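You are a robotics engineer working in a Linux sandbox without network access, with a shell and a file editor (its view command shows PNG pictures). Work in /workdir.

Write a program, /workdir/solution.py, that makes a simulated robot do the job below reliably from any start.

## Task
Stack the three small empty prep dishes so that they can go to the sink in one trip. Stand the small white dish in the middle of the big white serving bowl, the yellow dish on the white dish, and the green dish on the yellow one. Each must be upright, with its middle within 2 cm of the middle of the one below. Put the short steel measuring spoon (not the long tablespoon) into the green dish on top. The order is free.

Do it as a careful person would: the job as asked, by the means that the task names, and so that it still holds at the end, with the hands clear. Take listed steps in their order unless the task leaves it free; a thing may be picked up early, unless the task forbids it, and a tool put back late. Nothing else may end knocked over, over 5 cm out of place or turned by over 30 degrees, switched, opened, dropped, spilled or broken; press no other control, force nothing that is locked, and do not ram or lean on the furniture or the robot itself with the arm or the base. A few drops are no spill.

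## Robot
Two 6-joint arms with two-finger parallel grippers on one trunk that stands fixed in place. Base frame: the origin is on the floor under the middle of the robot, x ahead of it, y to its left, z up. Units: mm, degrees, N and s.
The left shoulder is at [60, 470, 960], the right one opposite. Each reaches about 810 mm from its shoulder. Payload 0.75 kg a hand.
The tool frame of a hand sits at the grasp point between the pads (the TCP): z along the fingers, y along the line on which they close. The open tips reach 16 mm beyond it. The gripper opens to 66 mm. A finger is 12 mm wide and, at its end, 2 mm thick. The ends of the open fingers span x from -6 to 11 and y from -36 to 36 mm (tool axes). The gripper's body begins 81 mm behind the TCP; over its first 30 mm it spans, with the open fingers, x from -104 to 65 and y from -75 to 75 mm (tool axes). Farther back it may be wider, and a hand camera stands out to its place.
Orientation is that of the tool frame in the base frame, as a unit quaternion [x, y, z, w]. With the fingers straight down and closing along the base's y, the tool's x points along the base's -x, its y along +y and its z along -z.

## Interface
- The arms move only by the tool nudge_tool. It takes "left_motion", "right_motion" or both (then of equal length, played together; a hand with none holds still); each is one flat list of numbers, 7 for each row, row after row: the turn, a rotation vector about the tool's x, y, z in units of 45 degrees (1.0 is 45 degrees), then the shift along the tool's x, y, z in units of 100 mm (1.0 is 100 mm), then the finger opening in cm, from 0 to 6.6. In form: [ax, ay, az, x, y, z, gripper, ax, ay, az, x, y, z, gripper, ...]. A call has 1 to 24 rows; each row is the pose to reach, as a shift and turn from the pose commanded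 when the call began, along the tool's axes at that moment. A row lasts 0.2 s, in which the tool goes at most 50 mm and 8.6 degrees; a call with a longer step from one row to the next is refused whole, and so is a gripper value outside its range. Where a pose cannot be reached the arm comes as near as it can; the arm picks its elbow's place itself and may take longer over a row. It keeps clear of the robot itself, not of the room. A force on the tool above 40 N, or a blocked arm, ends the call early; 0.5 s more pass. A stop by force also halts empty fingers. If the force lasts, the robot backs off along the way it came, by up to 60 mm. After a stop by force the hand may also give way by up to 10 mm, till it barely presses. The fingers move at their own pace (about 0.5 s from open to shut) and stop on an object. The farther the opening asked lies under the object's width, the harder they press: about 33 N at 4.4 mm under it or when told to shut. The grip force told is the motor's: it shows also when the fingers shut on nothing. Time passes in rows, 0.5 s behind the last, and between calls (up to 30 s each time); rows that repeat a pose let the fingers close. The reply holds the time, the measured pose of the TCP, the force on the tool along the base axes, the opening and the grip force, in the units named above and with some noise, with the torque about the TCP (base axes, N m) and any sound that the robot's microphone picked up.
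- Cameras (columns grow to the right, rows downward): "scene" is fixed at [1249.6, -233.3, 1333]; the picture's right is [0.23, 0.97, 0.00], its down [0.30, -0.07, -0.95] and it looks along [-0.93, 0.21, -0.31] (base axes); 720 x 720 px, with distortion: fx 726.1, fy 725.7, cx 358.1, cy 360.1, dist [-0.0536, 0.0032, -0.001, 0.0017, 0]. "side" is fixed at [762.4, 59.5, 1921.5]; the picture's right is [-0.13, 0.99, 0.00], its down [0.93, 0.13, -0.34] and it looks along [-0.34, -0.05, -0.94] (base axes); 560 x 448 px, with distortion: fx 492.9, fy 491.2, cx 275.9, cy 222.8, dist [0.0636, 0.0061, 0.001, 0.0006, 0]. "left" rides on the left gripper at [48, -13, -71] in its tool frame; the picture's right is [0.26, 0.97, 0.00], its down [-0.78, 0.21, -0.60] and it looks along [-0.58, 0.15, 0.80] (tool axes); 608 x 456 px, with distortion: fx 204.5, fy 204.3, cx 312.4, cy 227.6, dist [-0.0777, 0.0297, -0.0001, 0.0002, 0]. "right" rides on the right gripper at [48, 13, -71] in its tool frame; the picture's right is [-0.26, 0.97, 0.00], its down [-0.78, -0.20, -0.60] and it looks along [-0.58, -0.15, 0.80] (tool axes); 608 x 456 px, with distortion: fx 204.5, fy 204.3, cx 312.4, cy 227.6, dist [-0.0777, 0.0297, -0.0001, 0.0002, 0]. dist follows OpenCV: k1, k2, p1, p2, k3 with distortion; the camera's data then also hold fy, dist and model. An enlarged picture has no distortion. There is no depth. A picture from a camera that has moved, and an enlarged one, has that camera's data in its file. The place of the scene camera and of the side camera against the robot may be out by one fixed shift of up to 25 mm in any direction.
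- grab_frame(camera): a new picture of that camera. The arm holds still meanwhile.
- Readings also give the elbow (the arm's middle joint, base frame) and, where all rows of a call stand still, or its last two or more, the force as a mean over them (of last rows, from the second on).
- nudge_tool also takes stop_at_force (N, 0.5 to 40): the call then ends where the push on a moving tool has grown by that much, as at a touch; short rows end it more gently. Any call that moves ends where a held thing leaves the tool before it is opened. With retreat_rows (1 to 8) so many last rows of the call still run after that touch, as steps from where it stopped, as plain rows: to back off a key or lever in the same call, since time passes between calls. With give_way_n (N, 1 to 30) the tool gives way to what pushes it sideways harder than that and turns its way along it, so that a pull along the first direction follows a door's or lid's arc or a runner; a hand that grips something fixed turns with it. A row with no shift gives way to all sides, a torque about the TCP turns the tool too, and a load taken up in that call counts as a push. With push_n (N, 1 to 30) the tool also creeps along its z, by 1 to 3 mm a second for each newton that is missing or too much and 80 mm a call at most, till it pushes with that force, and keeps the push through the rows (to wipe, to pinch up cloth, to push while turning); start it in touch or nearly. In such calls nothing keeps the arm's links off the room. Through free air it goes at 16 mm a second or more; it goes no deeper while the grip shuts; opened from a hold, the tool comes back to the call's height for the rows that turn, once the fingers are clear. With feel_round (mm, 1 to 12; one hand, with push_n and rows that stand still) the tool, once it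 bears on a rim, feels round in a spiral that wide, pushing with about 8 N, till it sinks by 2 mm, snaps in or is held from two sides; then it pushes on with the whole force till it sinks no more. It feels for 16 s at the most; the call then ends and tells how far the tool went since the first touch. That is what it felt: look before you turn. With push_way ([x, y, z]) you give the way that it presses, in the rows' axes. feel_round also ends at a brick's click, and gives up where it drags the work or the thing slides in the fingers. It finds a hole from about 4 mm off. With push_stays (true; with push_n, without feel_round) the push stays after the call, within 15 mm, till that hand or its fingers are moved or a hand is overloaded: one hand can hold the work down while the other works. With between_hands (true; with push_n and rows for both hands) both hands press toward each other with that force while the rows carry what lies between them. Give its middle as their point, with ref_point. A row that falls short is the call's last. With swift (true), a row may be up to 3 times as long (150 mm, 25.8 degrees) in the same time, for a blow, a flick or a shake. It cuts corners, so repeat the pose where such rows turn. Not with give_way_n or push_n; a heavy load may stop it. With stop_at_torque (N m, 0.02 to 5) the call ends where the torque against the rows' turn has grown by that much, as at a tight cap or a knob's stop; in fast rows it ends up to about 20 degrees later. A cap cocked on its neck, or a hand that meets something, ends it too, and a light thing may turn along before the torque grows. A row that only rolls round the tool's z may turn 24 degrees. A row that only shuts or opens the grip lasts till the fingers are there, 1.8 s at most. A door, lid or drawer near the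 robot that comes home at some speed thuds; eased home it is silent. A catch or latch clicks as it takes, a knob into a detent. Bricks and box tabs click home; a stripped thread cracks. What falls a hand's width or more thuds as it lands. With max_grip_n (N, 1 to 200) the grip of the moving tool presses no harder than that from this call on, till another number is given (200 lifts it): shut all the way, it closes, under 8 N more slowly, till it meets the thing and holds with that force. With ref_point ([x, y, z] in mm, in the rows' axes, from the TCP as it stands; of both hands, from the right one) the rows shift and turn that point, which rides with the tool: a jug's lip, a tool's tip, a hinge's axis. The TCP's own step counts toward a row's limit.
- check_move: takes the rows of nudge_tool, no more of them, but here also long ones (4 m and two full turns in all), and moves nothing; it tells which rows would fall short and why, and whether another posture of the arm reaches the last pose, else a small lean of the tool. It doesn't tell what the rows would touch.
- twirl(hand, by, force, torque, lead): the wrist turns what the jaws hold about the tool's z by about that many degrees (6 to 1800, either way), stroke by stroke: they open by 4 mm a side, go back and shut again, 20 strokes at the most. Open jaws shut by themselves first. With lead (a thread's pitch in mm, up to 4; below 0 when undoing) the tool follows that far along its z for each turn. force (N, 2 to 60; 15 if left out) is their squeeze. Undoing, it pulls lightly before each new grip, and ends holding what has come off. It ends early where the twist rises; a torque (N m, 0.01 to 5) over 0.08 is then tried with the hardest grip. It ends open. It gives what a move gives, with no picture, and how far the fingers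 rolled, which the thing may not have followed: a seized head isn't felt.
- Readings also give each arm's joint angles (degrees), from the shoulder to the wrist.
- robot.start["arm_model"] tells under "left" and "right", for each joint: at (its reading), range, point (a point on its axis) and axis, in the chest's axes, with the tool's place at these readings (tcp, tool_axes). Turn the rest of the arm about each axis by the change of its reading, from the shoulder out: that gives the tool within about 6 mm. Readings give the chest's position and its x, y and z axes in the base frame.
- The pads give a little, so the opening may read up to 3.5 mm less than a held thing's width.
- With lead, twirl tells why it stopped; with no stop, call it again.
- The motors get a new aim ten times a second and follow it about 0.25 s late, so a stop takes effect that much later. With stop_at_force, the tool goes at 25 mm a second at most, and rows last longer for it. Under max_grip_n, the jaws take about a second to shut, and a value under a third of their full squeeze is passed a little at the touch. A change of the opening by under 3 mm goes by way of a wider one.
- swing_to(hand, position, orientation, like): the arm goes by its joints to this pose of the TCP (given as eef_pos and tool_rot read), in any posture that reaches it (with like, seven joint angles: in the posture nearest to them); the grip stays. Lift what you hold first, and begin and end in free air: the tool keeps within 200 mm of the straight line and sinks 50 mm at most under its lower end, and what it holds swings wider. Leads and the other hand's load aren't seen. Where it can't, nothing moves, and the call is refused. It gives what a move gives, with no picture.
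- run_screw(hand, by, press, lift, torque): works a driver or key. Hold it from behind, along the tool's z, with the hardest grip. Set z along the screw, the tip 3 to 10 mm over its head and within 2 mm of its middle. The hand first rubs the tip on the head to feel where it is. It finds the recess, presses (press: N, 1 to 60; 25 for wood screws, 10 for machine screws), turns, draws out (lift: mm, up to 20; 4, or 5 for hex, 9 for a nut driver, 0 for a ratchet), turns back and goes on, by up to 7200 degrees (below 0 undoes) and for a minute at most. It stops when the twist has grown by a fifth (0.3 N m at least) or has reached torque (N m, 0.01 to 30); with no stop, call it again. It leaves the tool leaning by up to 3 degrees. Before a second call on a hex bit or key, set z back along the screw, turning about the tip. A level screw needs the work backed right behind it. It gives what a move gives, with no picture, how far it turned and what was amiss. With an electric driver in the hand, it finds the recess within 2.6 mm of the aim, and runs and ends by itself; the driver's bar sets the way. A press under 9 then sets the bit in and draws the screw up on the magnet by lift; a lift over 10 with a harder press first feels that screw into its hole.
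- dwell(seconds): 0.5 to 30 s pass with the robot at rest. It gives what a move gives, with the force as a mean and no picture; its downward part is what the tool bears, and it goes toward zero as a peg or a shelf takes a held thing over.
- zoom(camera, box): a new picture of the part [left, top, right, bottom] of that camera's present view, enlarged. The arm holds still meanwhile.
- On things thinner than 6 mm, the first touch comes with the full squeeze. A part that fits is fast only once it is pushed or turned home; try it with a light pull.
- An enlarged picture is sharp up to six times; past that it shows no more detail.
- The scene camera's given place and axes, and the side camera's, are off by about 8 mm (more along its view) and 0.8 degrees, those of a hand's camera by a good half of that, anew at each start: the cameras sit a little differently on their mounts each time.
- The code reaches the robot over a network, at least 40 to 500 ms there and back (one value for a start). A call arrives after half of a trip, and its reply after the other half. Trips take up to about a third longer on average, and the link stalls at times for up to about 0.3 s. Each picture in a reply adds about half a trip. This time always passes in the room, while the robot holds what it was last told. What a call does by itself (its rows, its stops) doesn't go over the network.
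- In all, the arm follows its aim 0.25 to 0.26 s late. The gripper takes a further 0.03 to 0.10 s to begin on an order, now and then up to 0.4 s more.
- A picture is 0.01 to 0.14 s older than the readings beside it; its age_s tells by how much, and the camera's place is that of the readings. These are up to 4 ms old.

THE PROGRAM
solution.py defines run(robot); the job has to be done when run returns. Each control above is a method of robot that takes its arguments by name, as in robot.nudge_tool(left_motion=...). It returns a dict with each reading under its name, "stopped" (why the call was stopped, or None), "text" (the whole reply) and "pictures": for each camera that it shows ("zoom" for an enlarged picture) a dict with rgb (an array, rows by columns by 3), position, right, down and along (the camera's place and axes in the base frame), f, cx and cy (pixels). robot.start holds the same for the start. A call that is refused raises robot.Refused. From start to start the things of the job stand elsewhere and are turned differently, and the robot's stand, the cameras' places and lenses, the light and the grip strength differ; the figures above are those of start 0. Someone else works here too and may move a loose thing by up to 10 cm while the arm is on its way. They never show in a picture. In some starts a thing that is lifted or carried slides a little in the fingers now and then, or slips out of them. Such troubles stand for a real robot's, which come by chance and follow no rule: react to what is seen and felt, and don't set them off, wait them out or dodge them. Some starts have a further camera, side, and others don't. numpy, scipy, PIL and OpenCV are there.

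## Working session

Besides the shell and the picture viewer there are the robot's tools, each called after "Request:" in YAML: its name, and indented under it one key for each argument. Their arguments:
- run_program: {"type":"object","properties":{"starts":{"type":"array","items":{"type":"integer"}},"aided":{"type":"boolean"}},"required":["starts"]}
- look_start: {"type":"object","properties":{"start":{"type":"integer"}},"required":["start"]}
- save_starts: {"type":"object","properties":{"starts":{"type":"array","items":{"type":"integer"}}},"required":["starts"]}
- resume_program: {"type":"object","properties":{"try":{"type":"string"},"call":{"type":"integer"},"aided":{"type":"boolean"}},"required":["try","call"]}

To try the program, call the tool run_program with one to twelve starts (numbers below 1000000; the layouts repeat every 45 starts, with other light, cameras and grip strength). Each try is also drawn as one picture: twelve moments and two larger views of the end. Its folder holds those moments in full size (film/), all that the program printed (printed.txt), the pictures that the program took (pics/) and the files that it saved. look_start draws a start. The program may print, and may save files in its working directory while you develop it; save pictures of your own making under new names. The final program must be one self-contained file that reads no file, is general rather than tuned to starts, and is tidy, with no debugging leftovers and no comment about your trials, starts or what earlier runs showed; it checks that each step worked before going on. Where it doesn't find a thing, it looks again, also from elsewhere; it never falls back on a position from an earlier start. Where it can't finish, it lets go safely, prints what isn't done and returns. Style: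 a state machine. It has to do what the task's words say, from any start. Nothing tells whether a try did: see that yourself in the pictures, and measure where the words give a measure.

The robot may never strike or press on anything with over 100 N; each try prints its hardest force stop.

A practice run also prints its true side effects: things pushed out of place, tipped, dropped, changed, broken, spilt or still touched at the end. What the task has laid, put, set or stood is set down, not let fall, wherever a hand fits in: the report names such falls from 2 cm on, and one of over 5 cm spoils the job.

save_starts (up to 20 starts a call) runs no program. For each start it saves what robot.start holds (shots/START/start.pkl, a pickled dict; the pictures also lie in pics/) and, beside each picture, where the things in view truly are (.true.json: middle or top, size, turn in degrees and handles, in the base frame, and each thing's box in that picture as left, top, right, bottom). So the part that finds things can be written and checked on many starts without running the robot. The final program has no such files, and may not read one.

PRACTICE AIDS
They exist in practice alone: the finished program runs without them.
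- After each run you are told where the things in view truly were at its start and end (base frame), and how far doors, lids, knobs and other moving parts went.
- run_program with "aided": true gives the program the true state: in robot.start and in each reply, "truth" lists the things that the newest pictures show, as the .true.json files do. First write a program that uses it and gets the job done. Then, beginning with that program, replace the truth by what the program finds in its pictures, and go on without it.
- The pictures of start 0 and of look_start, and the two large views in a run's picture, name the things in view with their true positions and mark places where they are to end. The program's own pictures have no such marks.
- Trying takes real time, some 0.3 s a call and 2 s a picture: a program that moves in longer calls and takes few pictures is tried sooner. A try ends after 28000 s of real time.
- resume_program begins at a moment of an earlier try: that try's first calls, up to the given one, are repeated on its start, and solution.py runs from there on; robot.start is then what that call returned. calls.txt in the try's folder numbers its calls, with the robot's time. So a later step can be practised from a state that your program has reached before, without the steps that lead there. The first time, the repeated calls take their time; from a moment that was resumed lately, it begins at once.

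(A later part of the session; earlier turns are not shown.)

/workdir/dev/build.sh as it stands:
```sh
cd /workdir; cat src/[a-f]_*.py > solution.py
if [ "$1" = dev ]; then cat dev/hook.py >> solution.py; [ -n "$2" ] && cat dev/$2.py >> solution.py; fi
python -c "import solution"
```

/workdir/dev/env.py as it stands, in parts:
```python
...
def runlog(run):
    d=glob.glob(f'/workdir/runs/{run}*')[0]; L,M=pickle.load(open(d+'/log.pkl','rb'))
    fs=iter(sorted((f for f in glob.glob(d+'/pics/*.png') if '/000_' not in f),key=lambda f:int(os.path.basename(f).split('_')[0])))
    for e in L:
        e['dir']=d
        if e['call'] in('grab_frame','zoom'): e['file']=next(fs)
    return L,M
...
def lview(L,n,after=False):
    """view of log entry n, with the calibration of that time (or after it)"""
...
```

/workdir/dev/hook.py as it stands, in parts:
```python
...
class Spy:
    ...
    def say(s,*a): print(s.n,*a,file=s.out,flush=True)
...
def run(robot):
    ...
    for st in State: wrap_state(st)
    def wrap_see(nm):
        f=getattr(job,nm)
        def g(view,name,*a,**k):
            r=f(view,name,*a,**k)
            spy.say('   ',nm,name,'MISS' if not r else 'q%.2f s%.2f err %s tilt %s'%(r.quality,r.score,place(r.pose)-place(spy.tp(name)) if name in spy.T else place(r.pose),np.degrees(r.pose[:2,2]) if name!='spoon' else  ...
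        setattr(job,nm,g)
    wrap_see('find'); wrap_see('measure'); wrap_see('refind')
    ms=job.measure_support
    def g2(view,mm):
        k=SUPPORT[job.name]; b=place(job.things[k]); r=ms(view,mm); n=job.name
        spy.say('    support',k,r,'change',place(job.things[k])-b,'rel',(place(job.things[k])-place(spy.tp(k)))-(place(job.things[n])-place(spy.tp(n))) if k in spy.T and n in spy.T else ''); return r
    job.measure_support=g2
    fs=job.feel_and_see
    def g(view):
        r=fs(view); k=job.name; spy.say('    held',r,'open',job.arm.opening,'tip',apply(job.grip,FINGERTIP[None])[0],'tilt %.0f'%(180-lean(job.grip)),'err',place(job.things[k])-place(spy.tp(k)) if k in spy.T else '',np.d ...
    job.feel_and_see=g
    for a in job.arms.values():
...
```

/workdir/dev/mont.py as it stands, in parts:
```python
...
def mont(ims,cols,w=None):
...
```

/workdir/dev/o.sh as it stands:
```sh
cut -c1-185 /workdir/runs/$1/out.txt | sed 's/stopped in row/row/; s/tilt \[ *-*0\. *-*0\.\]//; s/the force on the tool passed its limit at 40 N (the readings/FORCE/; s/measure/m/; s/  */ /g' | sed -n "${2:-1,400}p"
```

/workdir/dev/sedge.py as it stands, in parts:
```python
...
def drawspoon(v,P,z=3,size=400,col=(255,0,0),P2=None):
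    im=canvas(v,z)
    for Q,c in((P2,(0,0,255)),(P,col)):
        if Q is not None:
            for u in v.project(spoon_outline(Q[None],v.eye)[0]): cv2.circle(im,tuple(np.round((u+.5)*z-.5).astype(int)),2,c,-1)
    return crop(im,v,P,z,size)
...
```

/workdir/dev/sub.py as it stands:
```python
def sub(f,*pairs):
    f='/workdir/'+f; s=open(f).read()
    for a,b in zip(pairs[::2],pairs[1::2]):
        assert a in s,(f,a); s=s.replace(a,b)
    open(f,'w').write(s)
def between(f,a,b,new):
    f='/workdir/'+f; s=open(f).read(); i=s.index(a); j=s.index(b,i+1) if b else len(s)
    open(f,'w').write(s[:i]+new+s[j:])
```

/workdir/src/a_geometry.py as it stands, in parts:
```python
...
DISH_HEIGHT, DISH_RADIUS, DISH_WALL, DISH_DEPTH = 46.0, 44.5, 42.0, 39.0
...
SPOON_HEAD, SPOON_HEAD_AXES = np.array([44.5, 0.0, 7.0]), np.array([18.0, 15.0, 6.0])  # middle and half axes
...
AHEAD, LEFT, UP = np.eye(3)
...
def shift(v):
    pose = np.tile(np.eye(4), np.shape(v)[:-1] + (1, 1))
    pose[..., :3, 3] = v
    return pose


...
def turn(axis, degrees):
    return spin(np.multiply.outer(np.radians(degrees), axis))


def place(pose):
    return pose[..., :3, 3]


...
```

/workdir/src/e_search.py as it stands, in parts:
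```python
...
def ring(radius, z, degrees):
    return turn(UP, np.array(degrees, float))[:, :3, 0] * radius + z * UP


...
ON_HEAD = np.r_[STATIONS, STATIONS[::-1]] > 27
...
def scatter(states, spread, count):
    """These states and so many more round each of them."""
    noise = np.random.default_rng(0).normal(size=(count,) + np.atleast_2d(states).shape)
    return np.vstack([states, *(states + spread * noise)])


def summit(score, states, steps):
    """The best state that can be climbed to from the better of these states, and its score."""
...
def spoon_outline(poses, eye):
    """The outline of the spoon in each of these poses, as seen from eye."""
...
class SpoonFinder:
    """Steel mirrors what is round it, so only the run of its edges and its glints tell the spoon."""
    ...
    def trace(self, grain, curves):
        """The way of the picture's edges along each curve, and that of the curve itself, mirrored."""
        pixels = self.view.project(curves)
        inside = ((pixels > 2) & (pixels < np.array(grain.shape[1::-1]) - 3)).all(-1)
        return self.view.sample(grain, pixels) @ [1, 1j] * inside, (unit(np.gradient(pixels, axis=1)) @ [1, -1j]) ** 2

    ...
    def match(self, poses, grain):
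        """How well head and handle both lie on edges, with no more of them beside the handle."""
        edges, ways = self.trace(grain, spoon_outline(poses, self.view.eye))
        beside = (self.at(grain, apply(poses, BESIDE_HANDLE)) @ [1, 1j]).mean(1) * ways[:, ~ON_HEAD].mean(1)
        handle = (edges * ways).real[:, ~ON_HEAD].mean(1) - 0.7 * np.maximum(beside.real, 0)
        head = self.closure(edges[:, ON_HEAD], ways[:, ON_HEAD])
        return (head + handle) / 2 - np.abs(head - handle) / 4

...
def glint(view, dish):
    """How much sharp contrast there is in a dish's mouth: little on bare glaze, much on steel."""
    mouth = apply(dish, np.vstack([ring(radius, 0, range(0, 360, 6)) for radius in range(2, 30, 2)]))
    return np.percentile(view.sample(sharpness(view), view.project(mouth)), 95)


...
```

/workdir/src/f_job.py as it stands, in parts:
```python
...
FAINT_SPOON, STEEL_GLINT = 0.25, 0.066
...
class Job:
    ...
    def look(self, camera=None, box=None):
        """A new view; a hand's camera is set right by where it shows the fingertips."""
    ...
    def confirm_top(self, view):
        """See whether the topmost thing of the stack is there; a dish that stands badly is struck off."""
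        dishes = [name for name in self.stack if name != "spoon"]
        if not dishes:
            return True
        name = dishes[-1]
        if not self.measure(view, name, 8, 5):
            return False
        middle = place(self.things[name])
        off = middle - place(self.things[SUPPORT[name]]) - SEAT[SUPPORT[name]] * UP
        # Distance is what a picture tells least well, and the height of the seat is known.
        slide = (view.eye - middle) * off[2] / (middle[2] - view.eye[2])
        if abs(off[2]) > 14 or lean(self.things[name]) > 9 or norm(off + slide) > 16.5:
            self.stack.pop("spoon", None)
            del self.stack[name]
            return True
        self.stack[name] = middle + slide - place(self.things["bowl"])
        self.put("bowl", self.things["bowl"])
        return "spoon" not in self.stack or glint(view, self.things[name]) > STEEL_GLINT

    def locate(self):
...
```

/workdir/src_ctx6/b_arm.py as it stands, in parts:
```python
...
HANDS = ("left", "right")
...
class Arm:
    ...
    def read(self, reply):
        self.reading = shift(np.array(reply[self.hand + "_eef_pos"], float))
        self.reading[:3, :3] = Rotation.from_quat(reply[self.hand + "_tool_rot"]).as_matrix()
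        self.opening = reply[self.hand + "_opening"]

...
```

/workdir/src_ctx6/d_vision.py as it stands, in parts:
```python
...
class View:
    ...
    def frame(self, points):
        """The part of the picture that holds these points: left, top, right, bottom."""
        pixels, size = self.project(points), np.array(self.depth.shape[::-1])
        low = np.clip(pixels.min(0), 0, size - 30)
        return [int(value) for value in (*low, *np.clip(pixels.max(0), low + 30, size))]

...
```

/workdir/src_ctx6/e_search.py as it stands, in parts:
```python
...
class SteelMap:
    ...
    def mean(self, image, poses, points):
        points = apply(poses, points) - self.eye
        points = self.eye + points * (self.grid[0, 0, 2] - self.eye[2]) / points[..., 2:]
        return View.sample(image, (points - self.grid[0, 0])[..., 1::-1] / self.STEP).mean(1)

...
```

View /tmp/a.png

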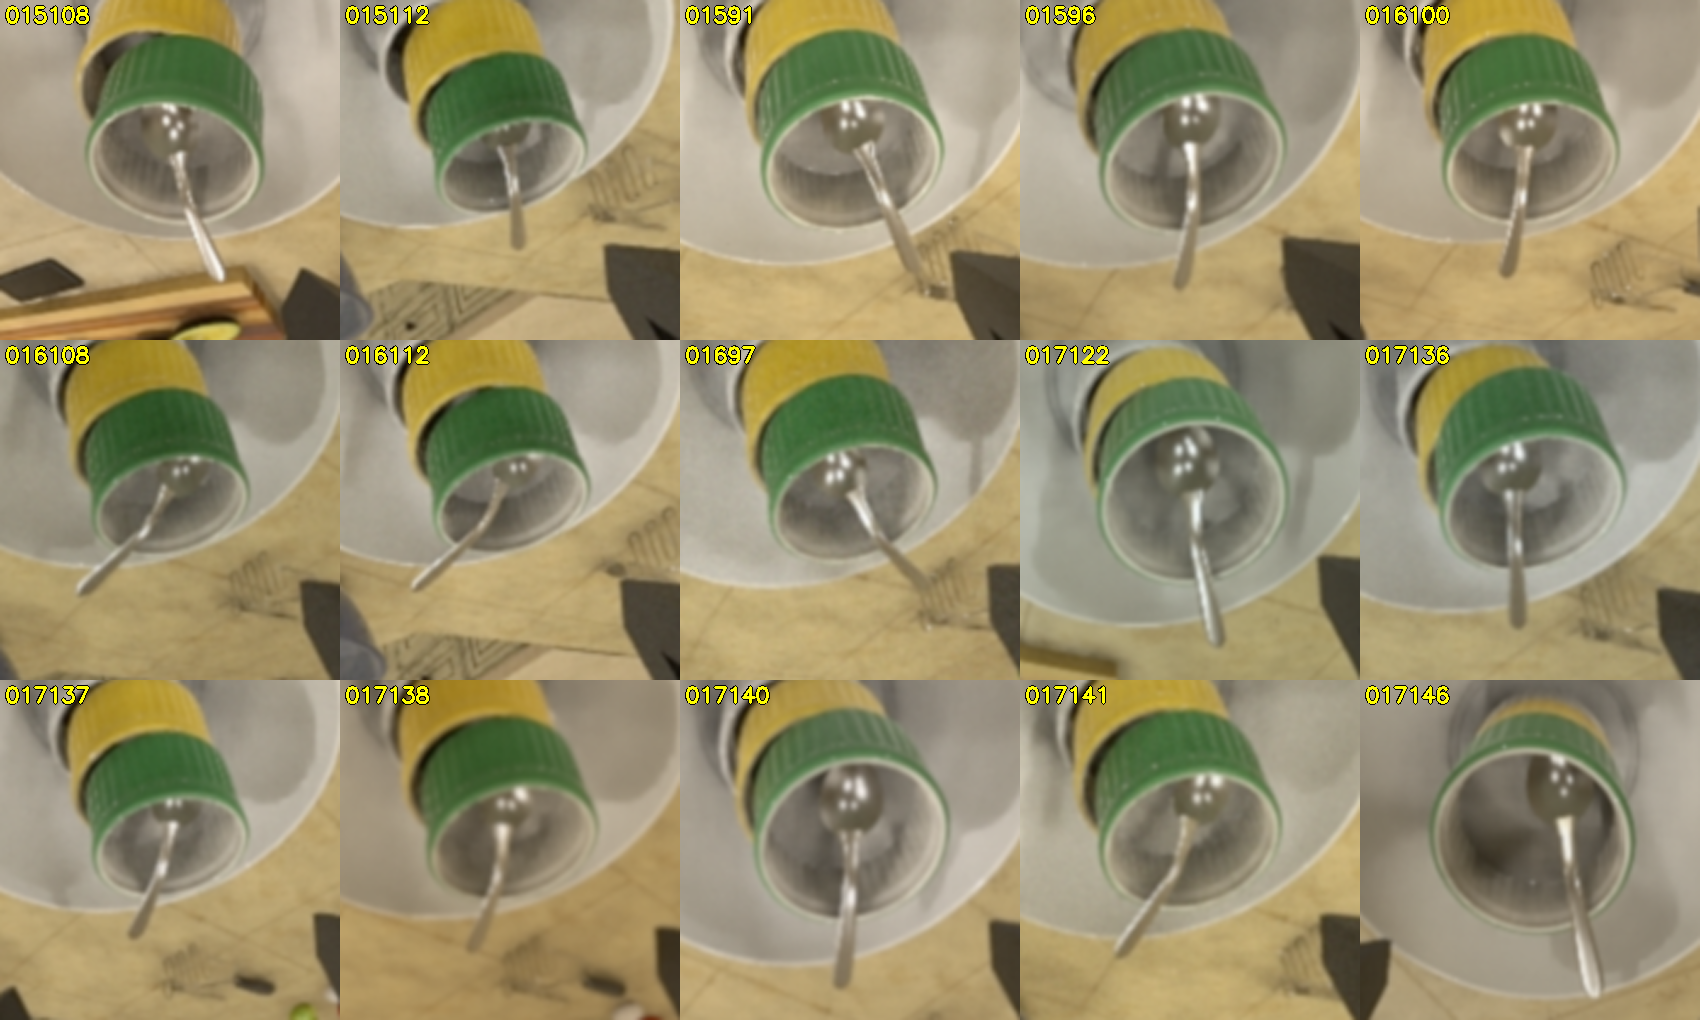

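```bash
cd /workdir && export OMP_NUM_THREADS=1 && cat > /tmp/f.py <<'E'
exec(open('/workdir/dev/sedge.py').read())
ims=[]
def indish(F,dish):
    def poses(st):
        h,x,y,pitch,roll=st.T
        return shift(place(dish))@turn(UP,h)@shift(np.stack([x,y,0*x+11-DISH_DEPTH],-1))@turn(LEFT,pitch)@turn(AHEAD,roll)@shift(-SPOON_HEAD)
    st=scatter(np.array([[h,16,0,24,r] for h in range(0,360,10) for r in(0,0,-90,90,180)]),[5,5,6,6,25],50)
    pri=lambda st:(((st[:,1:4]-[16,0,24])/[7,9,8])**2).sum(1)*.01
    s,q=summit(lambda st:F.match(poses(st),F.fine)-pri(st),st,[2,1.5,1.5,2,8]); P=poses(s[None])
    e,w=F.trace(F.fine,spoon_outline(P,F.view.eye))
    return q,s,P[0],(e*w).real[:,~ON_HEAD].mean()
for d in sorted(glob.glob('/workdir/runs/01[5-7]*')):
    run=os.path.basename(d); L,M=runlog(run); s=''
    for e in L:
        if 'file' in e and e['state']=='INSPECT' and 'green' in e['T'] and e['T']['green']['centre'][2]>1020 and e['T']['green']['tilt']<8 and e['kw']['camera'] in HANDS:
            v=lview(L,e['n'],True); G=L[min(e['n'],len(L)-1)]['things'].get('green')
            if G is None: continue
            inside=e['T']['spoon']['centre'][2]>1020; q,st,P,h=indish(SpoonFinder(v),G); s+=' %s%.2f/%.2f/%.3f'%('+' if inside else '-',q,h,glint(v,G))
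            if inside: s+=str(np.round(st[1:]).astype(int))
            if inside and ('158' in run or len(ims)<5) or not inside and q>.37: ims.append(lab(drawspoon(v,P,size=340,z=4),run[:3]+run[9:]+' %.2f'%q))
    if s: print(run[:3]+'_'+run[9:],s)
cv2.imwrite('/tmp/a.png',mont(ims[:15],5))
E
python /tmp/f.py
```

```text
015_108  -0.41/0.64/0.044 +0.50/0.73/0.124[ 2  5 18  6]
015_112  -0.39/0.41/0.050 -0.39/0.51/0.043 +0.40/0.48/0.159[ 19   3  29 161]
015_91  -0.21/0.26/0.055 +0.48/0.66/0.112[ 5 -6 21  2]
015_96  -0.21/0.21/0.047 +0.51/0.74/0.146[ 6 -7 19 -6]
016_100  -0.26/0.29/0.041 +0.47/0.71/0.124[ 6 -1 18 -6]
016_108  -0.38/0.60/0.039 +0.46/0.59/0.110[13 -3 45 96]
016_112  -0.34/0.49/0.065 +0.51/0.74/0.111[10  2 45 82]
016_116  -0.40/0.60/0.041 -0.33/0.57/0.041
016_122  -0.14/0.25/0.021 -0.18/0.13/0.020 -0.20/0.22/0.025 -0.24/0.21/0.017 -0.16/0.18/0.018
016_97  -0.34/0.61/0.026 +0.39/0.47/0.144[ 8  9 24 21]
017_122  -0.16/0.20/0.023 -0.17/0.29/0.025 +0.58/0.72/0.149[ 9 -2 23 -5]
017_135  -0.36/0.41/0.037
017_136  -0.30/0.41/0.044 +0.52/0.76/0.097[ 8  6 23  1] +0.46/0.72/0.116[ 7  6 20 -1]
017_137  -0.38/0.60/0.031 +0.45/0.51/0.122[ 17   7  30 155]
017_138  -0.27/0.25/0.034 -0.32/0.56/0.031 +0.33/0.39/0.106[-1 -4 29 29]
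017_139  -0.32/0.58/0.051
017_140  -0.23/0.25/0.029 +0.60/0.68/0.097[ 9 -3 20 -2]
017_141  -0.24/0.25/0.039 +0.53/0.65/0.092[ 8 -4 23  2]
017_146  -0.31/0.30/0.022 -0.24/0.30/0.022 +0.51/0.57/0.117[ 11 -12  21 169]
017_154  -0.30/0.42/0.035 +0.38/0.46/0.122[   3    4   22 -125]
017_158  -0.24/0.26/0.032 -0.24/0.29/0.032 +0.45/0.46/0.055[ 19   2  16 -32] +0.55/0.60/0.034[ 9 11 21  6] +0.45/0.47/0.069[ 20 -12  23 167]
017_166  -0.37/0.50/0.056
```

View /tmp/a.png

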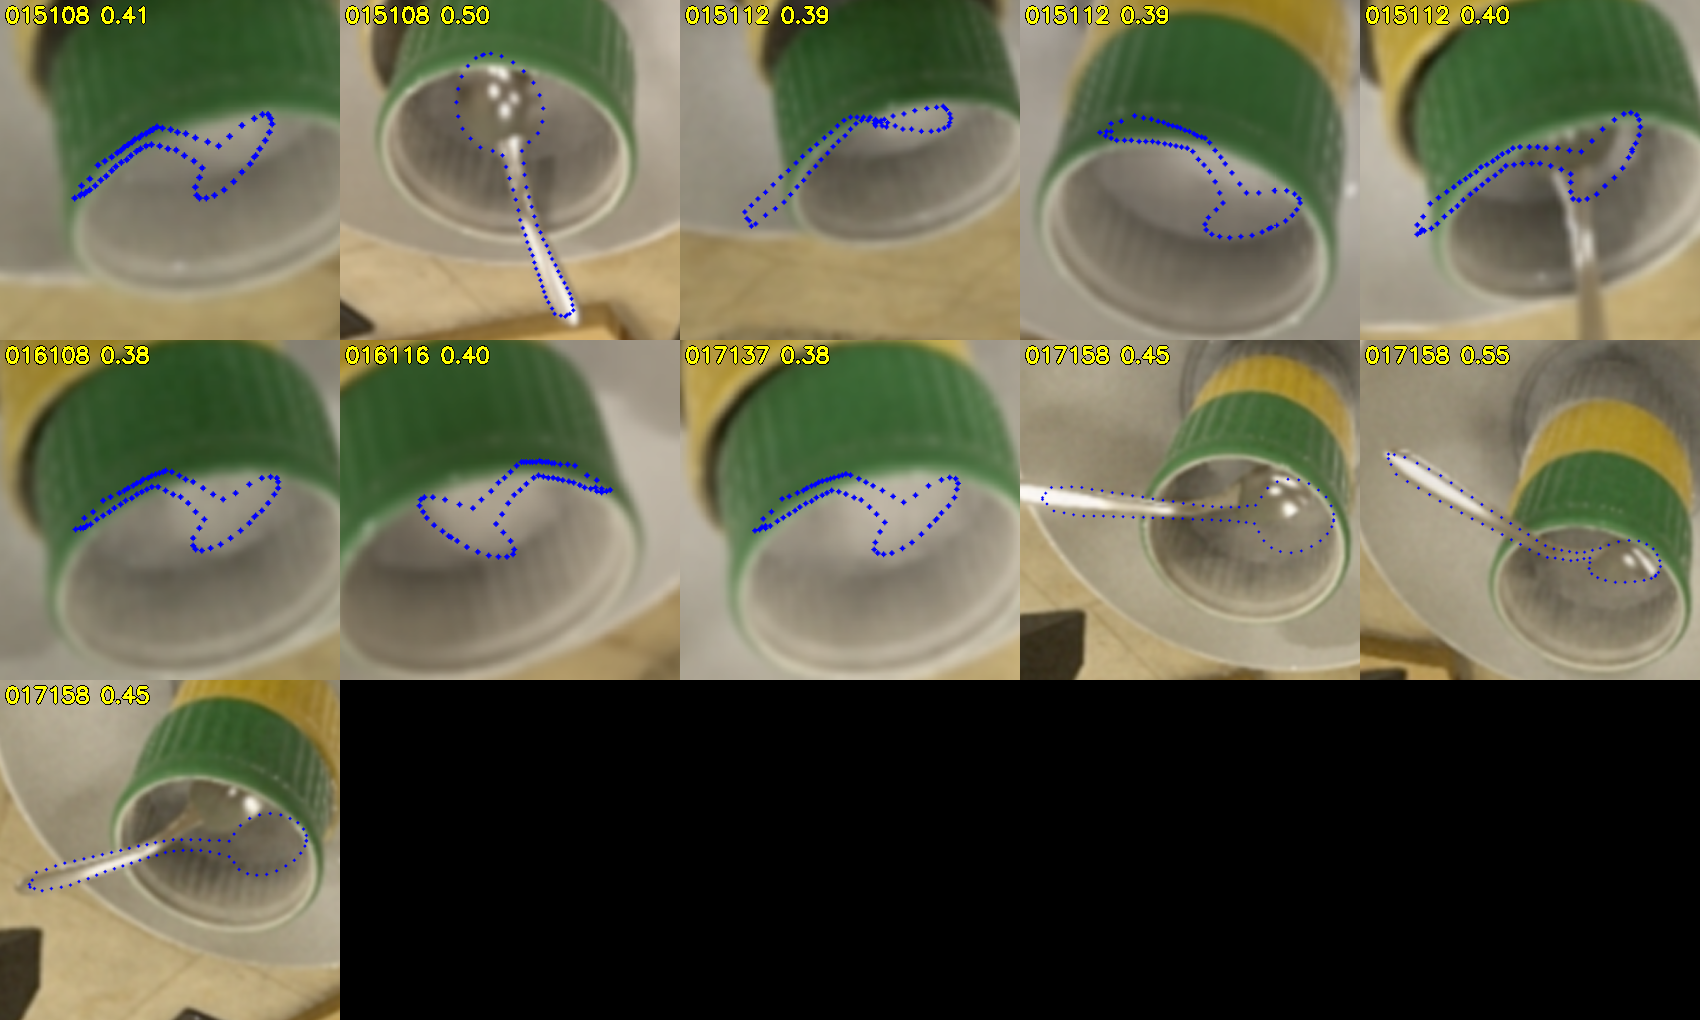

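```bash
cd /workdir && export OMP_NUM_THREADS=1 && cat > /tmp/ed.py <<'E'
exec(open('/workdir/dev/sub.py').read())
sub('src/f_job.py','''        return "spoon" not in self.stack or glint(view, self.things[name]) > STEEL_GLINT
''','''        if name == "green" and self.picks["spoon"] and glint(view, self.things[name]) > STEEL_GLINT:
            self.stack["spoon"] = self.stack[name]
            return True
        return "spoon" not in self.stack
''')
sub('dev/hook.py','''    ms=job.measure_support
''','''    ct=job.confirm_top
    def g3(view):
        r=ct(view)
        if 'green' in job.stack:
            spy.say('    glint %.3f'%glint(view,job.things['green']),r); job.look(box=view.frame(place(job.things['green'])+ring(90,0,range(0,360,30))))
        return r
    job.confirm_top=g3
    ms=job.measure_support
''')
E
python /tmp/ed.py; sh dev/build.sh dev
```

```text
(no output)
```

Request:
run_program:
  starts: [135,136,139,154,158,166,167,168,169,170,171,172]
  aided: true

```text
start 135: the program ran to its end; ended at 321 s after 156 calls; force stops 0; side effects: none; picture: runs/018_start135/film.png
truly, at the start (base frame, mm): dish of diced onion middle [354.0, 303.0, 933.0], turned 103.0 degrees; serving bowl top [460.0, -18.0, 918.0], turned -90.0 degrees; dish of chopped cilantro middle [704.0, 138.0, 933.0], turned -153.0 degrees; dish of lime juice middle [592.0, -230.0, 933.0], turned -88.0 degrees; steel measuring spoon middle [504.0, -345.0, 919.0], turned 178.0 degrees; serving bowl middle [460.0, -18.0, 960.0], turned -90.0 degrees
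truly, at the end (base frame, mm): dish of diced onion middle [460.0, -20.0, 941.0], turned 112.0 degrees; serving bowl top [460.0, -18.0, 918.0], turned -90.0 degrees; dish of chopped cilantro middle [456.0, -15.0, 987.0], turned 146.0 degrees; dish of lime juice middle [456.0, -8.0, 1033.0], turned -86.0 degrees; steel measuring spoon middle [489.0, -3.0, 1047.0], turned -161.0 degrees
truly, parts that move: third worktop cupboard drawer slides from 0 (shut) to 340 (open) mm: 0 at the start, 0 to 0 on the way, 0 at the end; second worktop cupboard drawer slides from 0 (shut) to 340 (open) mm: 0 at the start, 0 to 0 on the way, 0 at the end; fourth worktop cupboard drawer slides from 0 (shut) to 340 (open) mm: 0 at the start, 0 to 0 on the way, 0 at the end
The dishes are stacked and the spoon is in the green one.

start 136: the program ran to its end; ended at 276 s after 124 calls; force stops 0; side effects: none; picture: runs/018_start136/film.png
truly, at the start (base frame, mm): dish of diced onion middle [313.0, 249.0, 933.0], turned 34.0 degrees; serving bowl top [454.0, -13.0, 918.0], turned 71.0 degrees; dish of chopped cilantro middle [445.0, 227.0, 933.0], turned 98.0 degrees; dish of lime juice middle [501.0, -251.0, 933.0], turned -83.0 degrees; steel measuring spoon middle [324.0, -299.0, 919.0], turned 180.0 degrees; serving bowl middle [454.0, -13.0, 960.0], turned 71.0 degrees; potato masher middle [560.0, 360.0, 940.0], turned -90.0 degrees
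truly, at the end (base frame, mm): dish of diced onion middle [450.0, -15.0, 941.0], turned 28.0 degrees; serving bowl top [454.0, -13.0, 918.0], turned 71.0 degrees; dish of chopped cilantro middle [444.0, -9.0, 987.0], turned 64.0 degrees; dish of lime juice middle [443.0, -2.0, 1033.0], turned -74.0 degrees; steel measuring spoon middle [473.0, 3.0, 1047.0], turned -156.0 degrees; potato masher middle [560.0, 360.0, 940.0], turned -90.0 degrees
truly, parts that move: second worktop cupboard drawer slides from 0 (shut) to 340 (open) mm: 0 at the start, 0 to 0 on the way, 0 at the end; third worktop cupboard drawer slides from 0 (shut) to 340 (open) mm: 0 at the start, 0 to 0 on the way, 0 at the end
The dishes are stacked and the spoon is in the green one.

start 139: the program ran to its end; ended at 310 s after 140 calls; force stops 0; side effects: none; picture: runs/018_start139/film.png
truly, at the start (base frame, mm): dish of diced onion middle [386.0, 323.0, 933.0], turned -9.0 degrees; serving bowl top [410.0, 54.0, 918.0], turned -90.0 degrees; dish of chopped cilantro middle [650.0, 265.0, 933.0], turned -135.0 degrees; dish of lime juice middle [487.0, -160.0, 933.0], turned -78.0 degrees; steel measuring spoon middle [314.0, -230.0, 919.0], turned 158.0 degrees; serving bowl middle [410.0, 54.0, 960.0], turned -90.0 degrees
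truly, at the end (base frame, mm): dish of diced onion middle [411.0, 54.0, 941.0], turned -40.0 degrees; serving bowl top [410.0, 54.0, 918.0], turned -90.0 degrees; dish of chopped cilantro middle [405.0, 61.0, 987.0], turned -138.0 degrees; dish of lime juice middle [402.0, 65.0, 1033.0], turned -79.0 degrees; steel measuring spoon middle [426.0, 94.0, 1047.0], turned -128.0 degrees; potato masher middle [560.0, 474.0, 940.0], turned -90.0 degrees
truly, parts that move: fourth worktop cupboard drawer slides from 0 (shut) to 340 (open) mm: 0 at the start, 0 to 0 on the way, 0 at the end
The dishes are stacked and the spoon is in the green one.

start 154: the program ran to its end; ended at 313 s after 140 calls; force stops 0; side effects: none; picture: runs/018_start154/film.png
truly, at the start (base frame, mm): dish of diced onion middle [437.0, 313.0, 933.0], turned -173.0 degrees; serving bowl top [484.0, 37.0, 918.0], turned 178.0 degrees; dish of chopped cilantro middle [748.0, 194.0, 933.0], turned -136.0 degrees; dish of lime juice middle [598.0, -208.0, 933.0], turned 32.0 degrees; steel measuring spoon middle [555.0, -370.0, 919.0], turned -27.0 degrees; serving bowl middle [484.0, 37.0, 960.0], turned 178.0 degrees
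truly, at the end (base frame, mm): dish of diced onion middle [486.0, 38.0, 941.0], turned -178.0 degrees; serving bowl top [484.0, 37.0, 918.0], turned 178.0 degrees; dish of chopped cilantro middle [480.0, 43.0, 987.0], turned -110.0 degrees; dish of lime juice middle [475.0, 48.0, 1033.0], turned 40.0 degrees; steel measuring spoon middle [497.0, 63.0, 1046.0], turned -152.0 degrees
The dishes are stacked and the spoon is in the green one.

start 158: the program ran to its end; ended at 313 s after 137 calls; force stops 0; side effects: none; picture: runs/018_start158/film.png
truly, at the start (base frame, mm): dish of diced onion middle [439.0, 432.0, 933.0], turned -165.0 degrees; serving bowl top [507.0, 120.0, 918.0], turned 180.0 degrees; dish of chopped cilantro middle [698.0, 311.0, 933.0], turned -1.0 degrees; dish of lime juice middle [489.0, -100.0, 933.0], turned 2.0 degrees; steel measuring spoon middle [499.0, -247.0, 919.0], turned -60.0 degrees; serving bowl middle [507.0, 120.0, 960.0], turned 180.0 degrees
truly, at the end (base frame, mm): dish of diced onion middle [505.0, 119.0, 941.0], turned 150.0 degrees; serving bowl top [507.0, 120.0, 918.0], turned 180.0 degrees; dish of chopped cilantro middle [499.0, 123.0, 987.0], turned -13.0 degrees; dish of lime juice middle [497.0, 125.0, 1033.0], turned 12.0 degrees; steel measuring spoon middle [530.0, 103.0, 1043.0], turned 131.0 degrees
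The dishes are stacked and the spoon is in the green one.

start 166: the program ran to its end; ended at 288 s after 130 calls; force stops 0; side effects: none; picture: runs/018_start166/film.png
truly, at the start (base frame, mm): dish of diced onion middle [470.0, 278.0, 933.0], turned 60.0 degrees; serving bowl top [520.0, 0.0, 918.0], turned -90.0 degrees; dish of chopped cilantro middle [741.0, 193.0, 933.0], turned 16.0 degrees; dish of lime juice middle [533.0, -195.0, 933.0], turned 100.0 degrees; steel measuring spoon middle [381.0, -216.0, 919.0], turned 67.0 degrees; serving bowl middle [520.0, 0.0, 960.0], turned -90.0 degrees
truly, at the end (base frame, mm): dish of diced onion middle [522.0, -2.0, 941.0], turned 82.0 degrees; serving bowl top [520.0, 0.0, 918.0], turned -90.0 degrees; dish of chopped cilantro middle [519.0, 3.0, 987.0], turned -27.0 degrees; dish of lime juice middle [520.0, 12.0, 1033.0], turned 92.0 degrees; steel measuring spoon middle [555.0, 14.0, 1047.0], turned -174.0 degrees
The dishes are stacked and the spoon is in the green one.

start 167: the program ran to its end; ended at 476 s after 183 calls; force stops 2, the hardest at 40 N; side effects: none; picture: runs/018_start167/film.png
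truly, at the start (base frame, mm): dish of diced onion middle [353.0, 175.0, 933.0], turned 174.0 degrees; serving bowl top [462.0, -188.0, 918.0], turned 22.0 degrees; dish of chopped cilantro middle [533.0, 67.0, 933.0], turned 70.0 degrees; dish of lime juice middle [493.0, -486.0, 933.0], turned 89.0 degrees; steel measuring spoon middle [353.0, -488.0, 919.0], turned -174.0 degrees; serving bowl middle [462.0, -188.0, 960.0], turned 22.0 degrees; potato masher middle [560.0, 267.0, 940.0], turned -90.0 degrees; garlic bulb middle [600.0, 680.0, 936.0], turned -90.0 degrees
truly, at the end (base frame, mm): dish of diced onion middle [466.0, -185.0, 941.0], turned 165.0 degrees; serving bowl top [462.0, -188.0, 918.0], turned 22.0 degrees; dish of chopped cilantro middle [462.0, -180.0, 987.0], turned 107.0 degrees; dish of lime juice middle [456.0, -175.0, 1033.0], turned 133.0 degrees; steel measuring spoon middle [478.0, -152.0, 1047.0], turned -135.0 degrees; serving bowl middle [462.0, -188.0, 960.0], turned 22.0 degrees
truly, parts that move: fourth worktop cupboard drawer slides from 0 (shut) to 340 (open) mm: 0 at the start, 0 to 0 on the way, 0 at the end
GRASP: stopped in row 1 (right hand): the force on the tool passed its limit at 40 N (the readings are from after the stop); the commanded pose is now the measured one
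GRASP: stopped in row 1 (right hand): the force on the tool passed its limit at 40 N (the readings are from after the stop); the commanded pose is now the measured one
The dishes are stacked and the spoon is in the green one.

start 168: the program ran to its end; ended at 299 s after 130 calls; force stops 0; side effects: juice dish tipped; juice dish was dropped, not set down; picture: runs/018_start168/film.png
truly, at the start (base frame, mm): dish of diced onion middle [317.0, 185.0, 933.0], turned -107.0 degrees; serving bowl top [468.0, -50.0, 918.0], turned -90.0 degrees; dish of chopped cilantro middle [605.0, 158.0, 933.0], turned -25.0 degrees; dish of lime juice middle [484.0, -345.0, 933.0], turned 136.0 degrees; steel measuring spoon middle [337.0, -277.0, 919.0], turned 74.0 degrees; serving bowl middle [468.0, -50.0, 960.0], turned -90.0 degrees
truly, at the end (base frame, mm): dish of diced onion middle [472.0, -53.0, 941.0], turned -12.0 degrees; serving bowl top [468.0, -50.0, 918.0], turned -90.0 degrees; dish of chopped cilantro middle [467.0, -48.0, 987.0], turned -70.0 degrees; dish of lime juice middle [379.0, -177.0, 955.0], turned 150.0 degrees; steel measuring spoon middle [337.0, -277.0, 919.0], turned 74.0 degrees
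CARRY: stopped in row 14 (right hand): the held thing left the tool; the commanded pose is now the measured one
The green is not to be seen.
Not in place: green, spoon

start 169: the program ran to its end; ended at 240 s after 126 calls; force stops 0; side effects: none; picture: runs/018_start169/film.png
truly, at the start (base frame, mm): dish of diced onion middle [323.0, 292.0, 933.0], turned 125.0 degrees; serving bowl top [385.0, 24.0, 918.0], turned 175.0 degrees; dish of chopped cilantro middle [593.0, 220.0, 933.0], turned -24.0 degrees; dish of lime juice middle [469.0, -240.0, 933.0], turned 59.0 degrees; steel measuring spoon middle [294.0, -281.0, 919.0], turned 120.0 degrees; serving bowl middle [385.0, 24.0, 960.0], turned 175.0 degrees
truly, at the end (base frame, mm): dish of diced onion middle [386.0, 25.0, 941.0], turned 101.0 degrees; serving bowl top [385.0, 24.0, 918.0], turned 175.0 degrees; dish of chopped cilantro middle [381.0, 31.0, 987.0], turned -36.0 degrees; dish of lime juice middle [377.0, 38.0, 1033.0], turned 96.0 degrees; steel measuring spoon middle [403.0, 49.0, 1047.0], turned -153.0 degrees; potato masher middle [560.0, 428.0, 940.0], turned -90.0 degrees
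truly, parts that move: third worktop cupboard drawer slides from 0 (shut) to 340 (open) mm: 0 at the start, 0 to 0 on the way, 0 at the end; fourth worktop cupboard drawer slides from 0 (shut) to 340 (open) mm: 0 at the start, 0 to 0 on the way, 0 at the end
The dishes are stacked and the spoon is in the green one.

start 170: the program ran to its end; ended at 282 s after 132 calls; force stops 0; side effects: none; picture: runs/018_start170/film.png
truly, at the start (base frame, mm): dish of diced onion middle [391.0, 425.0, 933.0], turned 112.0 degrees; serving bowl top [410.0, 105.0, 918.0], turned -90.0 degrees; dish of chopped cilantro middle [604.0, 311.0, 933.0], turned -62.0 degrees; dish of lime juice middle [614.0, -165.0, 933.0], turned -156.0 degrees; steel measuring spoon middle [463.0, -132.0, 919.0], turned -2.0 degrees; serving bowl middle [410.0, 105.0, 960.0], turned -90.0 degrees
truly, at the end (base frame, mm): dish of diced onion middle [409.0, 104.0, 941.0], turned 36.0 degrees; serving bowl top [410.0, 105.0, 918.0], turned -90.0 degrees; dish of chopped cilantro middle [403.0, 108.0, 987.0], turned -82.0 degrees; dish of lime juice middle [398.0, 113.0, 1033.0], turned -140.0 degrees; steel measuring spoon middle [431.0, 120.0, 1047.0], turned -173.0 degrees; potato masher middle [560.0, 525.0, 940.0], turned -90.0 degrees
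The dishes are stacked and the spoon is in the green one.

start 171: the program ran to its end; ended at 255 s after 135 calls; force stops 0; side effects: none; picture: runs/018_start171/film.png
truly, at the start (base frame, mm): dish of diced onion middle [409.0, 299.0, 933.0], turned 104.0 degrees; serving bowl top [399.0, -16.0, 918.0], turned -6.0 degrees; dish of chopped cilantro middle [583.0, 207.0, 933.0], turned -86.0 degrees; dish of lime juice middle [523.0, -346.0, 933.0], turned -30.0 degrees; steel measuring spoon middle [415.0, -235.0, 919.0], turned -83.0 degrees; serving bowl middle [399.0, -16.0, 960.0], turned -6.0 degrees
truly, at the end (base frame, mm): dish of diced onion middle [400.0, -16.0, 941.0], turned 69.0 degrees; serving bowl top [399.0, -16.0, 918.0], turned -6.0 degrees; dish of chopped cilantro middle [395.0, -9.0, 987.0], turned -122.0 degrees; dish of lime juice middle [391.0, -3.0, 1033.0], turned -77.0 degrees; steel measuring spoon middle [414.0, 18.0, 1047.0], turned -137.0 degrees; potato masher middle [560.0, 397.0, 940.0], turned -90.0 degrees
The dishes are stacked and the spoon is in the green one.

start 172: the program ran to its end; ended at 259 s after 135 calls; force stops 0; side effects: none; picture: runs/018_start172/film.png
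truly, at the start (base frame, mm): dish of diced onion middle [421.0, 289.0, 933.0], turned 1.0 degrees; serving bowl top [402.0, 13.0, 918.0], turned 180.0 degrees; dish of chopped cilantro middle [610.0, 151.0, 933.0], turned 152.0 degrees; dish of lime juice middle [665.0, -224.0, 933.0], turned 78.0 degrees; steel measuring spoon middle [379.0, -204.0, 919.0], turned -169.0 degrees; serving bowl middle [402.0, 13.0, 960.0], turned 180.0 degrees; potato masher middle [560.0, 408.0, 940.0], turned -90.0 degrees
truly, at the end (base frame, mm): dish of diced onion middle [399.0, 12.0, 941.0], turned 13.0 degrees; serving bowl top [402.0, 13.0, 918.0], turned 180.0 degrees; dish of chopped cilantro middle [394.0, 18.0, 987.0], turned 153.0 degrees; dish of lime juice middle [388.0, 23.0, 1033.0], turned 107.0 degrees; steel measuring spoon middle [408.0, 46.0, 1046.0], turned -126.0 degrees; potato masher middle [560.0, 408.0, 940.0], turned -90.0 degrees
truly, parts that move: third worktop cupboard drawer slides from 0 (shut) to 340 (open) mm: 0 at the start, 0 to 0 on the way, 0 at the end
The dishes are stacked and the spoon is in the green one.
```

```bash
cd /workdir; sh dev/o.sh 018_start168 | grep -n "" | sed -n 42,75p; echo; sh dev/o.sh 018_start167 | grep -i -A30 "INSPECT spoon" | head -60; cat dev/slips.py
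```

```text
42:56 held True open 6.3 tip [ 7.1 40.9 -17.7] tilt 36 err [ -8. -11.6 -0.5] [-0. -1.5] 2
43:56 refind bowl q0.85 s0.59 err [ -7.3 -11.9 -0.2] [-7.7 1.2 3.3]
44:56 t140 CARRY yellow left -> SET_DOWN open 6.3 [399.0, -32.0, 1047.0] tilt 2
45:59 held True open 6.3 tip [ 6.8 41. -17.5] tilt 36 err [-6.5 -9.6 -1.2] [ 0.4 -0.6] 1
46:59 support white True change [ 1. 2.2 -1.6] rel [ 0.1 -1. -0.5]
47:61 held True open 6.3 tip [ 7. 41. -18.] tilt 35 err [-6.9 -9.5 0.2] [-0.2 0.6] 0
48:61 support white True change [-0.9 -0.3 0.2] rel [-0.4 -1.4 -1.7]
49:67 t160 SET_DOWN yellow left -> INSPECT open 30.4 [467.0, -48.0, 987.0] tilt 0
50:71 refind bowl q0.96 s0.81 err [-2.4 -2.9 0. ] [-0.4 -0.2 -1.3]
51:71 m yellow q0.62 s0.57 err [-2.7 -3.5 -1.6] [-0.4 -0.2 -1.3]
52:71 t172 INSPECT green right -> LOCATE open 66.0 [484.0, -345.0, 933.0] tilt 0
53:73 refind green q0.77 s0.31 err [-4.4 2.3 1.6] [-1.9 -0.5 -1.1]
54:73 t177 LOCATE green right -> PLAN open 66.0 [484.0, -345.0, 933.0] tilt 0
55:73 t177 PLAN green right -> APPROACH open 66.0 [484.0, -345.0, 933.0] tilt 0 tilt 28 tip [ 4.8 42. -18. ] stop None
56:76 m green q0.61 s0.55 err [-2.1 -1.7 -0.4] [-1.2 -0.6 -1.2]
57:78 m green q0.64 s0.57 err [-1.9 -3. 0.1] [-1.2 -0.7 -1.1]
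58:80 m green q0.70 s0.62 err [-1.6 -3.6 -0.3] [-1. -0.8 -1.1]
59:80 t188 APPROACH green right -> GRASP open 30.0 [484.0, -345.0, 933.0] tilt 0
60:83 held True open 5.0 tip [ 5.6 40.1 -17.9] tilt 27 err [-0.7 -5. -0.5] [ 0.9 -4.2] 4
61:83 t191 GRASP green right -> CARRY open 5.0 [482.0, -342.0, 953.0] tilt 4
62:85 TEXT row 14 (right hand): the held thing left the tool; the commanded pose is now th [359.2, -116.3, 1125.1] [7.2, 6.9, 8.9] []
63:88 t203 RECOVER green right -> INSPECT open 30.0 [379.0, -177.0, 955.0] tilt 77
64:90 refind bowl q0.97 s0.81 err [-2.6 -3.8 -0.2] [-0.3 -0.4 -1.2]
65:90 m yellow q0.63 s0.57 err [-2.5 -4.1 -2.9] [-0.3 -0.4 -1.2]
66:90 t207 INSPECT green right -> LOCATE open 66.0 [379.0, -177.0, 955.0] tilt 77
67:92 refind green MISS 
68:94 refind green MISS 
69:94 t216 LOCATE green right -> LOCATE open 66.0 [379.0, -177.0, 955.0] tilt 77
70:96 find green MISS 
71:97 find green MISS 
72:100 find green MISS 
73:101 find green MISS 
74:104 find green MISS 
75:105 find green MISS 

109 t295 INSPECT spoon right -> LOCATE open 66.0 [353.0, -488.0, 919.0] tilt 0
112 find spoon q0.62 s0.62 err [2.5 0.8 0. ] tilt (-174, 0, -174.0, 0) [-2.4 -1.1 0.4]
112 t302 LOCATE spoon right -> PLAN open 66.0 [353.0, -488.0, 919.0] tilt 0
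112 t302 PLAN spoon right -> APPROACH open 66.0 [353.0, -488.0, 919.0] tilt 0 tilt 0 tip [-27. -0. 0.] stop None
115 m spoon q0.69 s0.69 err [0.3 0.9 0. ] tilt (-175, 0, -174.0, 0) [-2.4 -1.1 0.4]
117 m spoon q0.67 s0.67 err [0.2 0.6 0. ] tilt (-175, 0, -174.0, 0) [-2.4 -1.1 0.4]
121 t327 APPROACH spoon right -> GRASP open 30.0 [353.0, -488.0, 919.0] tilt 0
122 TEXT row 1 (right hand): the force on the tool passed its limit at 40 N (the reading [384.1, -482.4, 925.7] [2.6, 0.4, 3.3] []
126 t338 RECOVER spoon right -> INSPECT open 22.3 [353.0, -488.0, 919.0] tilt 0
128 refind bowl q0.95 s0.80 err [-1.1 3.4 0.3] [-3.2 -0.8 0.1]
128 m green q0.70 s0.63 err [-1.8 1.6 1. ] [-3.2 -0.8 0.1]
128 glint 0.025 True
129 t345 INSPECT spoon right -> LOCATE open 66.0 [353.0, -488.0, 919.0] tilt 0
133 find spoon q0.59 s0.59 err [3.4 1.5 0. ] tilt (-172, 0, -171.0, 0) [-3.2 -0.8 0.1]
133 t354 LOCATE spoon right -> PLAN open 66.0 [353.0, -488.0, 919.0] tilt 0
133 t354 PLAN spoon right -> APPROACH open 66.0 [353.0, -488.0, 919.0] tilt 0 tilt 0 tip [-27. -0. 0.] stop None
136 m spoon q0.66 s0.66 err [0.8 1.2 0. ] tilt (-173, 0, -171.0, 0) [-3.2 -0.8 0.1]
138 m spoon q0.66 s0.66 err [0. 0.8 0. ] tilt (-173, 0, -171.0, 0) [-3.2 -0.8 0.1]
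142 t378 APPROACH spoon right -> GRASP open 29.8 [353.0, -488.0, 919.0] tilt 0
143 TEXT row 1 (right hand): the force on the tool passed its limit at 40 N (the reading [381.6, -481.6, 925.7] [3.4, -1.2, 4.4] []
147 t389 RECOVER spoon right -> INSPECT open 22.3 [354.0, -486.0, 919.0] tilt 0
149 refind bowl q0.95 s0.79 err [-1. 4. 0.1] [-3.6 -0.8 -0. ]
149 m green q0.70 s0.63 err [-1.7 2.2 0.8] [-3.6 -0.8 -0. ]
149 glint 0.023 True
150 t396 INSPECT spoon right -> LOCATE open 66.0 [354.0, -486.0, 919.0] tilt 0
154 find spoon q0.62 s0.62 err [3.3 2.2 0. ] tilt (-172, 0, -171.0, 0) [-3.6 -0.8 -0. ]
154 t405 LOCATE spoon right -> PLAN open 66.0 [354.0, -486.0, 919.0] tilt 0
154 t405 PLAN spoon right -> APPROACH open 66.0 [354.0, -486.0, 919.0] tilt 0 tilt 0 tip [-27. -0. 0.] stop None
157 m spoon q0.69 s0.69 err [0.8 1.2 0. ] tilt (-173, 0, -171.0, 0) [-3.6 -0.8 -0. ]
159 m spoon q0.63 s0.63 err [0.9 0.8 0. ] tilt (-173, 0, -171.0, 0) [-3.6 -0.8 -0. ]
163 t429 APPROACH spoon right -> GRASP open 29.8 [354.0, -486.0, 919.0] tilt 0
166 held True open 7.9 tip [-27. -0. 0.] tilt 0 err [ 0.7 2.8 -5.5] [ 0.3 -0.1] 9
166 t434 GRASP spoon right -> CARRY open 7.9 [354.0, -487.0, 940.0] tilt 9
169 held True open 7.8 tip [-27. -0. 0.] tilt 0 err [ 3.9 5.1 -2. ] [-28.9 -19.5] 40
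169 refind bowl q0.93 s0.73 err [-1.6 2.7 -0.1] [-2.8 -0.9 -0.1]
169 t443 CARRY spoon right -> SET_DOWN open 7.8 [393.0, -202.0, 1137.0] tilt 40
171 held True open 7.8 tip [-27. -0. 0.] tilt 0 err [ 4.5 5.4 -0.1] [-28. -19.7] 39
171 support green True change [1.9 1.7 0.5] rel [-4.5 -2.5 0.5]
173 held True open 7.8 tip [-27. -0. 0.] tilt 0 err [ 4.8 5.2 -0. ] [-28.9 -20. ] 41
173 support green True change [-0.1 -0.1 0.5] rel [-4.9 -2.4 0.9]
179 t463 SET_DOWN spoon right -> INSPECT open 21.8 [478.0, -152.0, 1047.0] tilt 23
181 refind bowl q0.94 s0.78 err [-0.5 3.6 0.4] [-3.8 -0.8 -0.1]
181 m green q0.66 s0.60 err [-1.6 1.7 1.2] [-3.8 -0.8 -0.1]
181 glint 0.120 True
182 t469 INSPECT None right -> FINISH open 66.0 
183 t476 FINISH None right -> None open 66.0 
exec(open('/workdir/dev/env.py').read())
for d in sorted(glob.glob('/workdir/runs/0[01]*')):
    if os.path.basename(d)<(sys.argv[1] if len(sys.argv)>1 else '008') or not os.path.exists(d+'/log.pkl'): continue
    try: L,M=pickle.load(open(d+'/log.pkl','rb'))
    except Exception as e: continue
    for i,e in enumerate(L):
        if 'left the tool' in (e['r'].get('stopped') or ''):
            k=e['name']; h=e['hand']; p=np.array(e['r'][h+'_eef_pos']); nx=next((x for x in L[i+1:] if x['state'] in('LOCATE',)),L[-1]); T=nx['T']
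            b=np.array(T['bowl']['centre']) if 'bowl' in T else 0*p
            print(os.path.basename(d),e['state'],k,'tcp',p,'bowl d %.0f'%norm((p-b)*FLAT),'lands',T.get(k,{}).get('centre'),'tilt',T.get(k,{}).get('tilt'),'d %.0f'%norm((np.array(T.get(k,{}).get('centre',b))-b)*FLAT))
```

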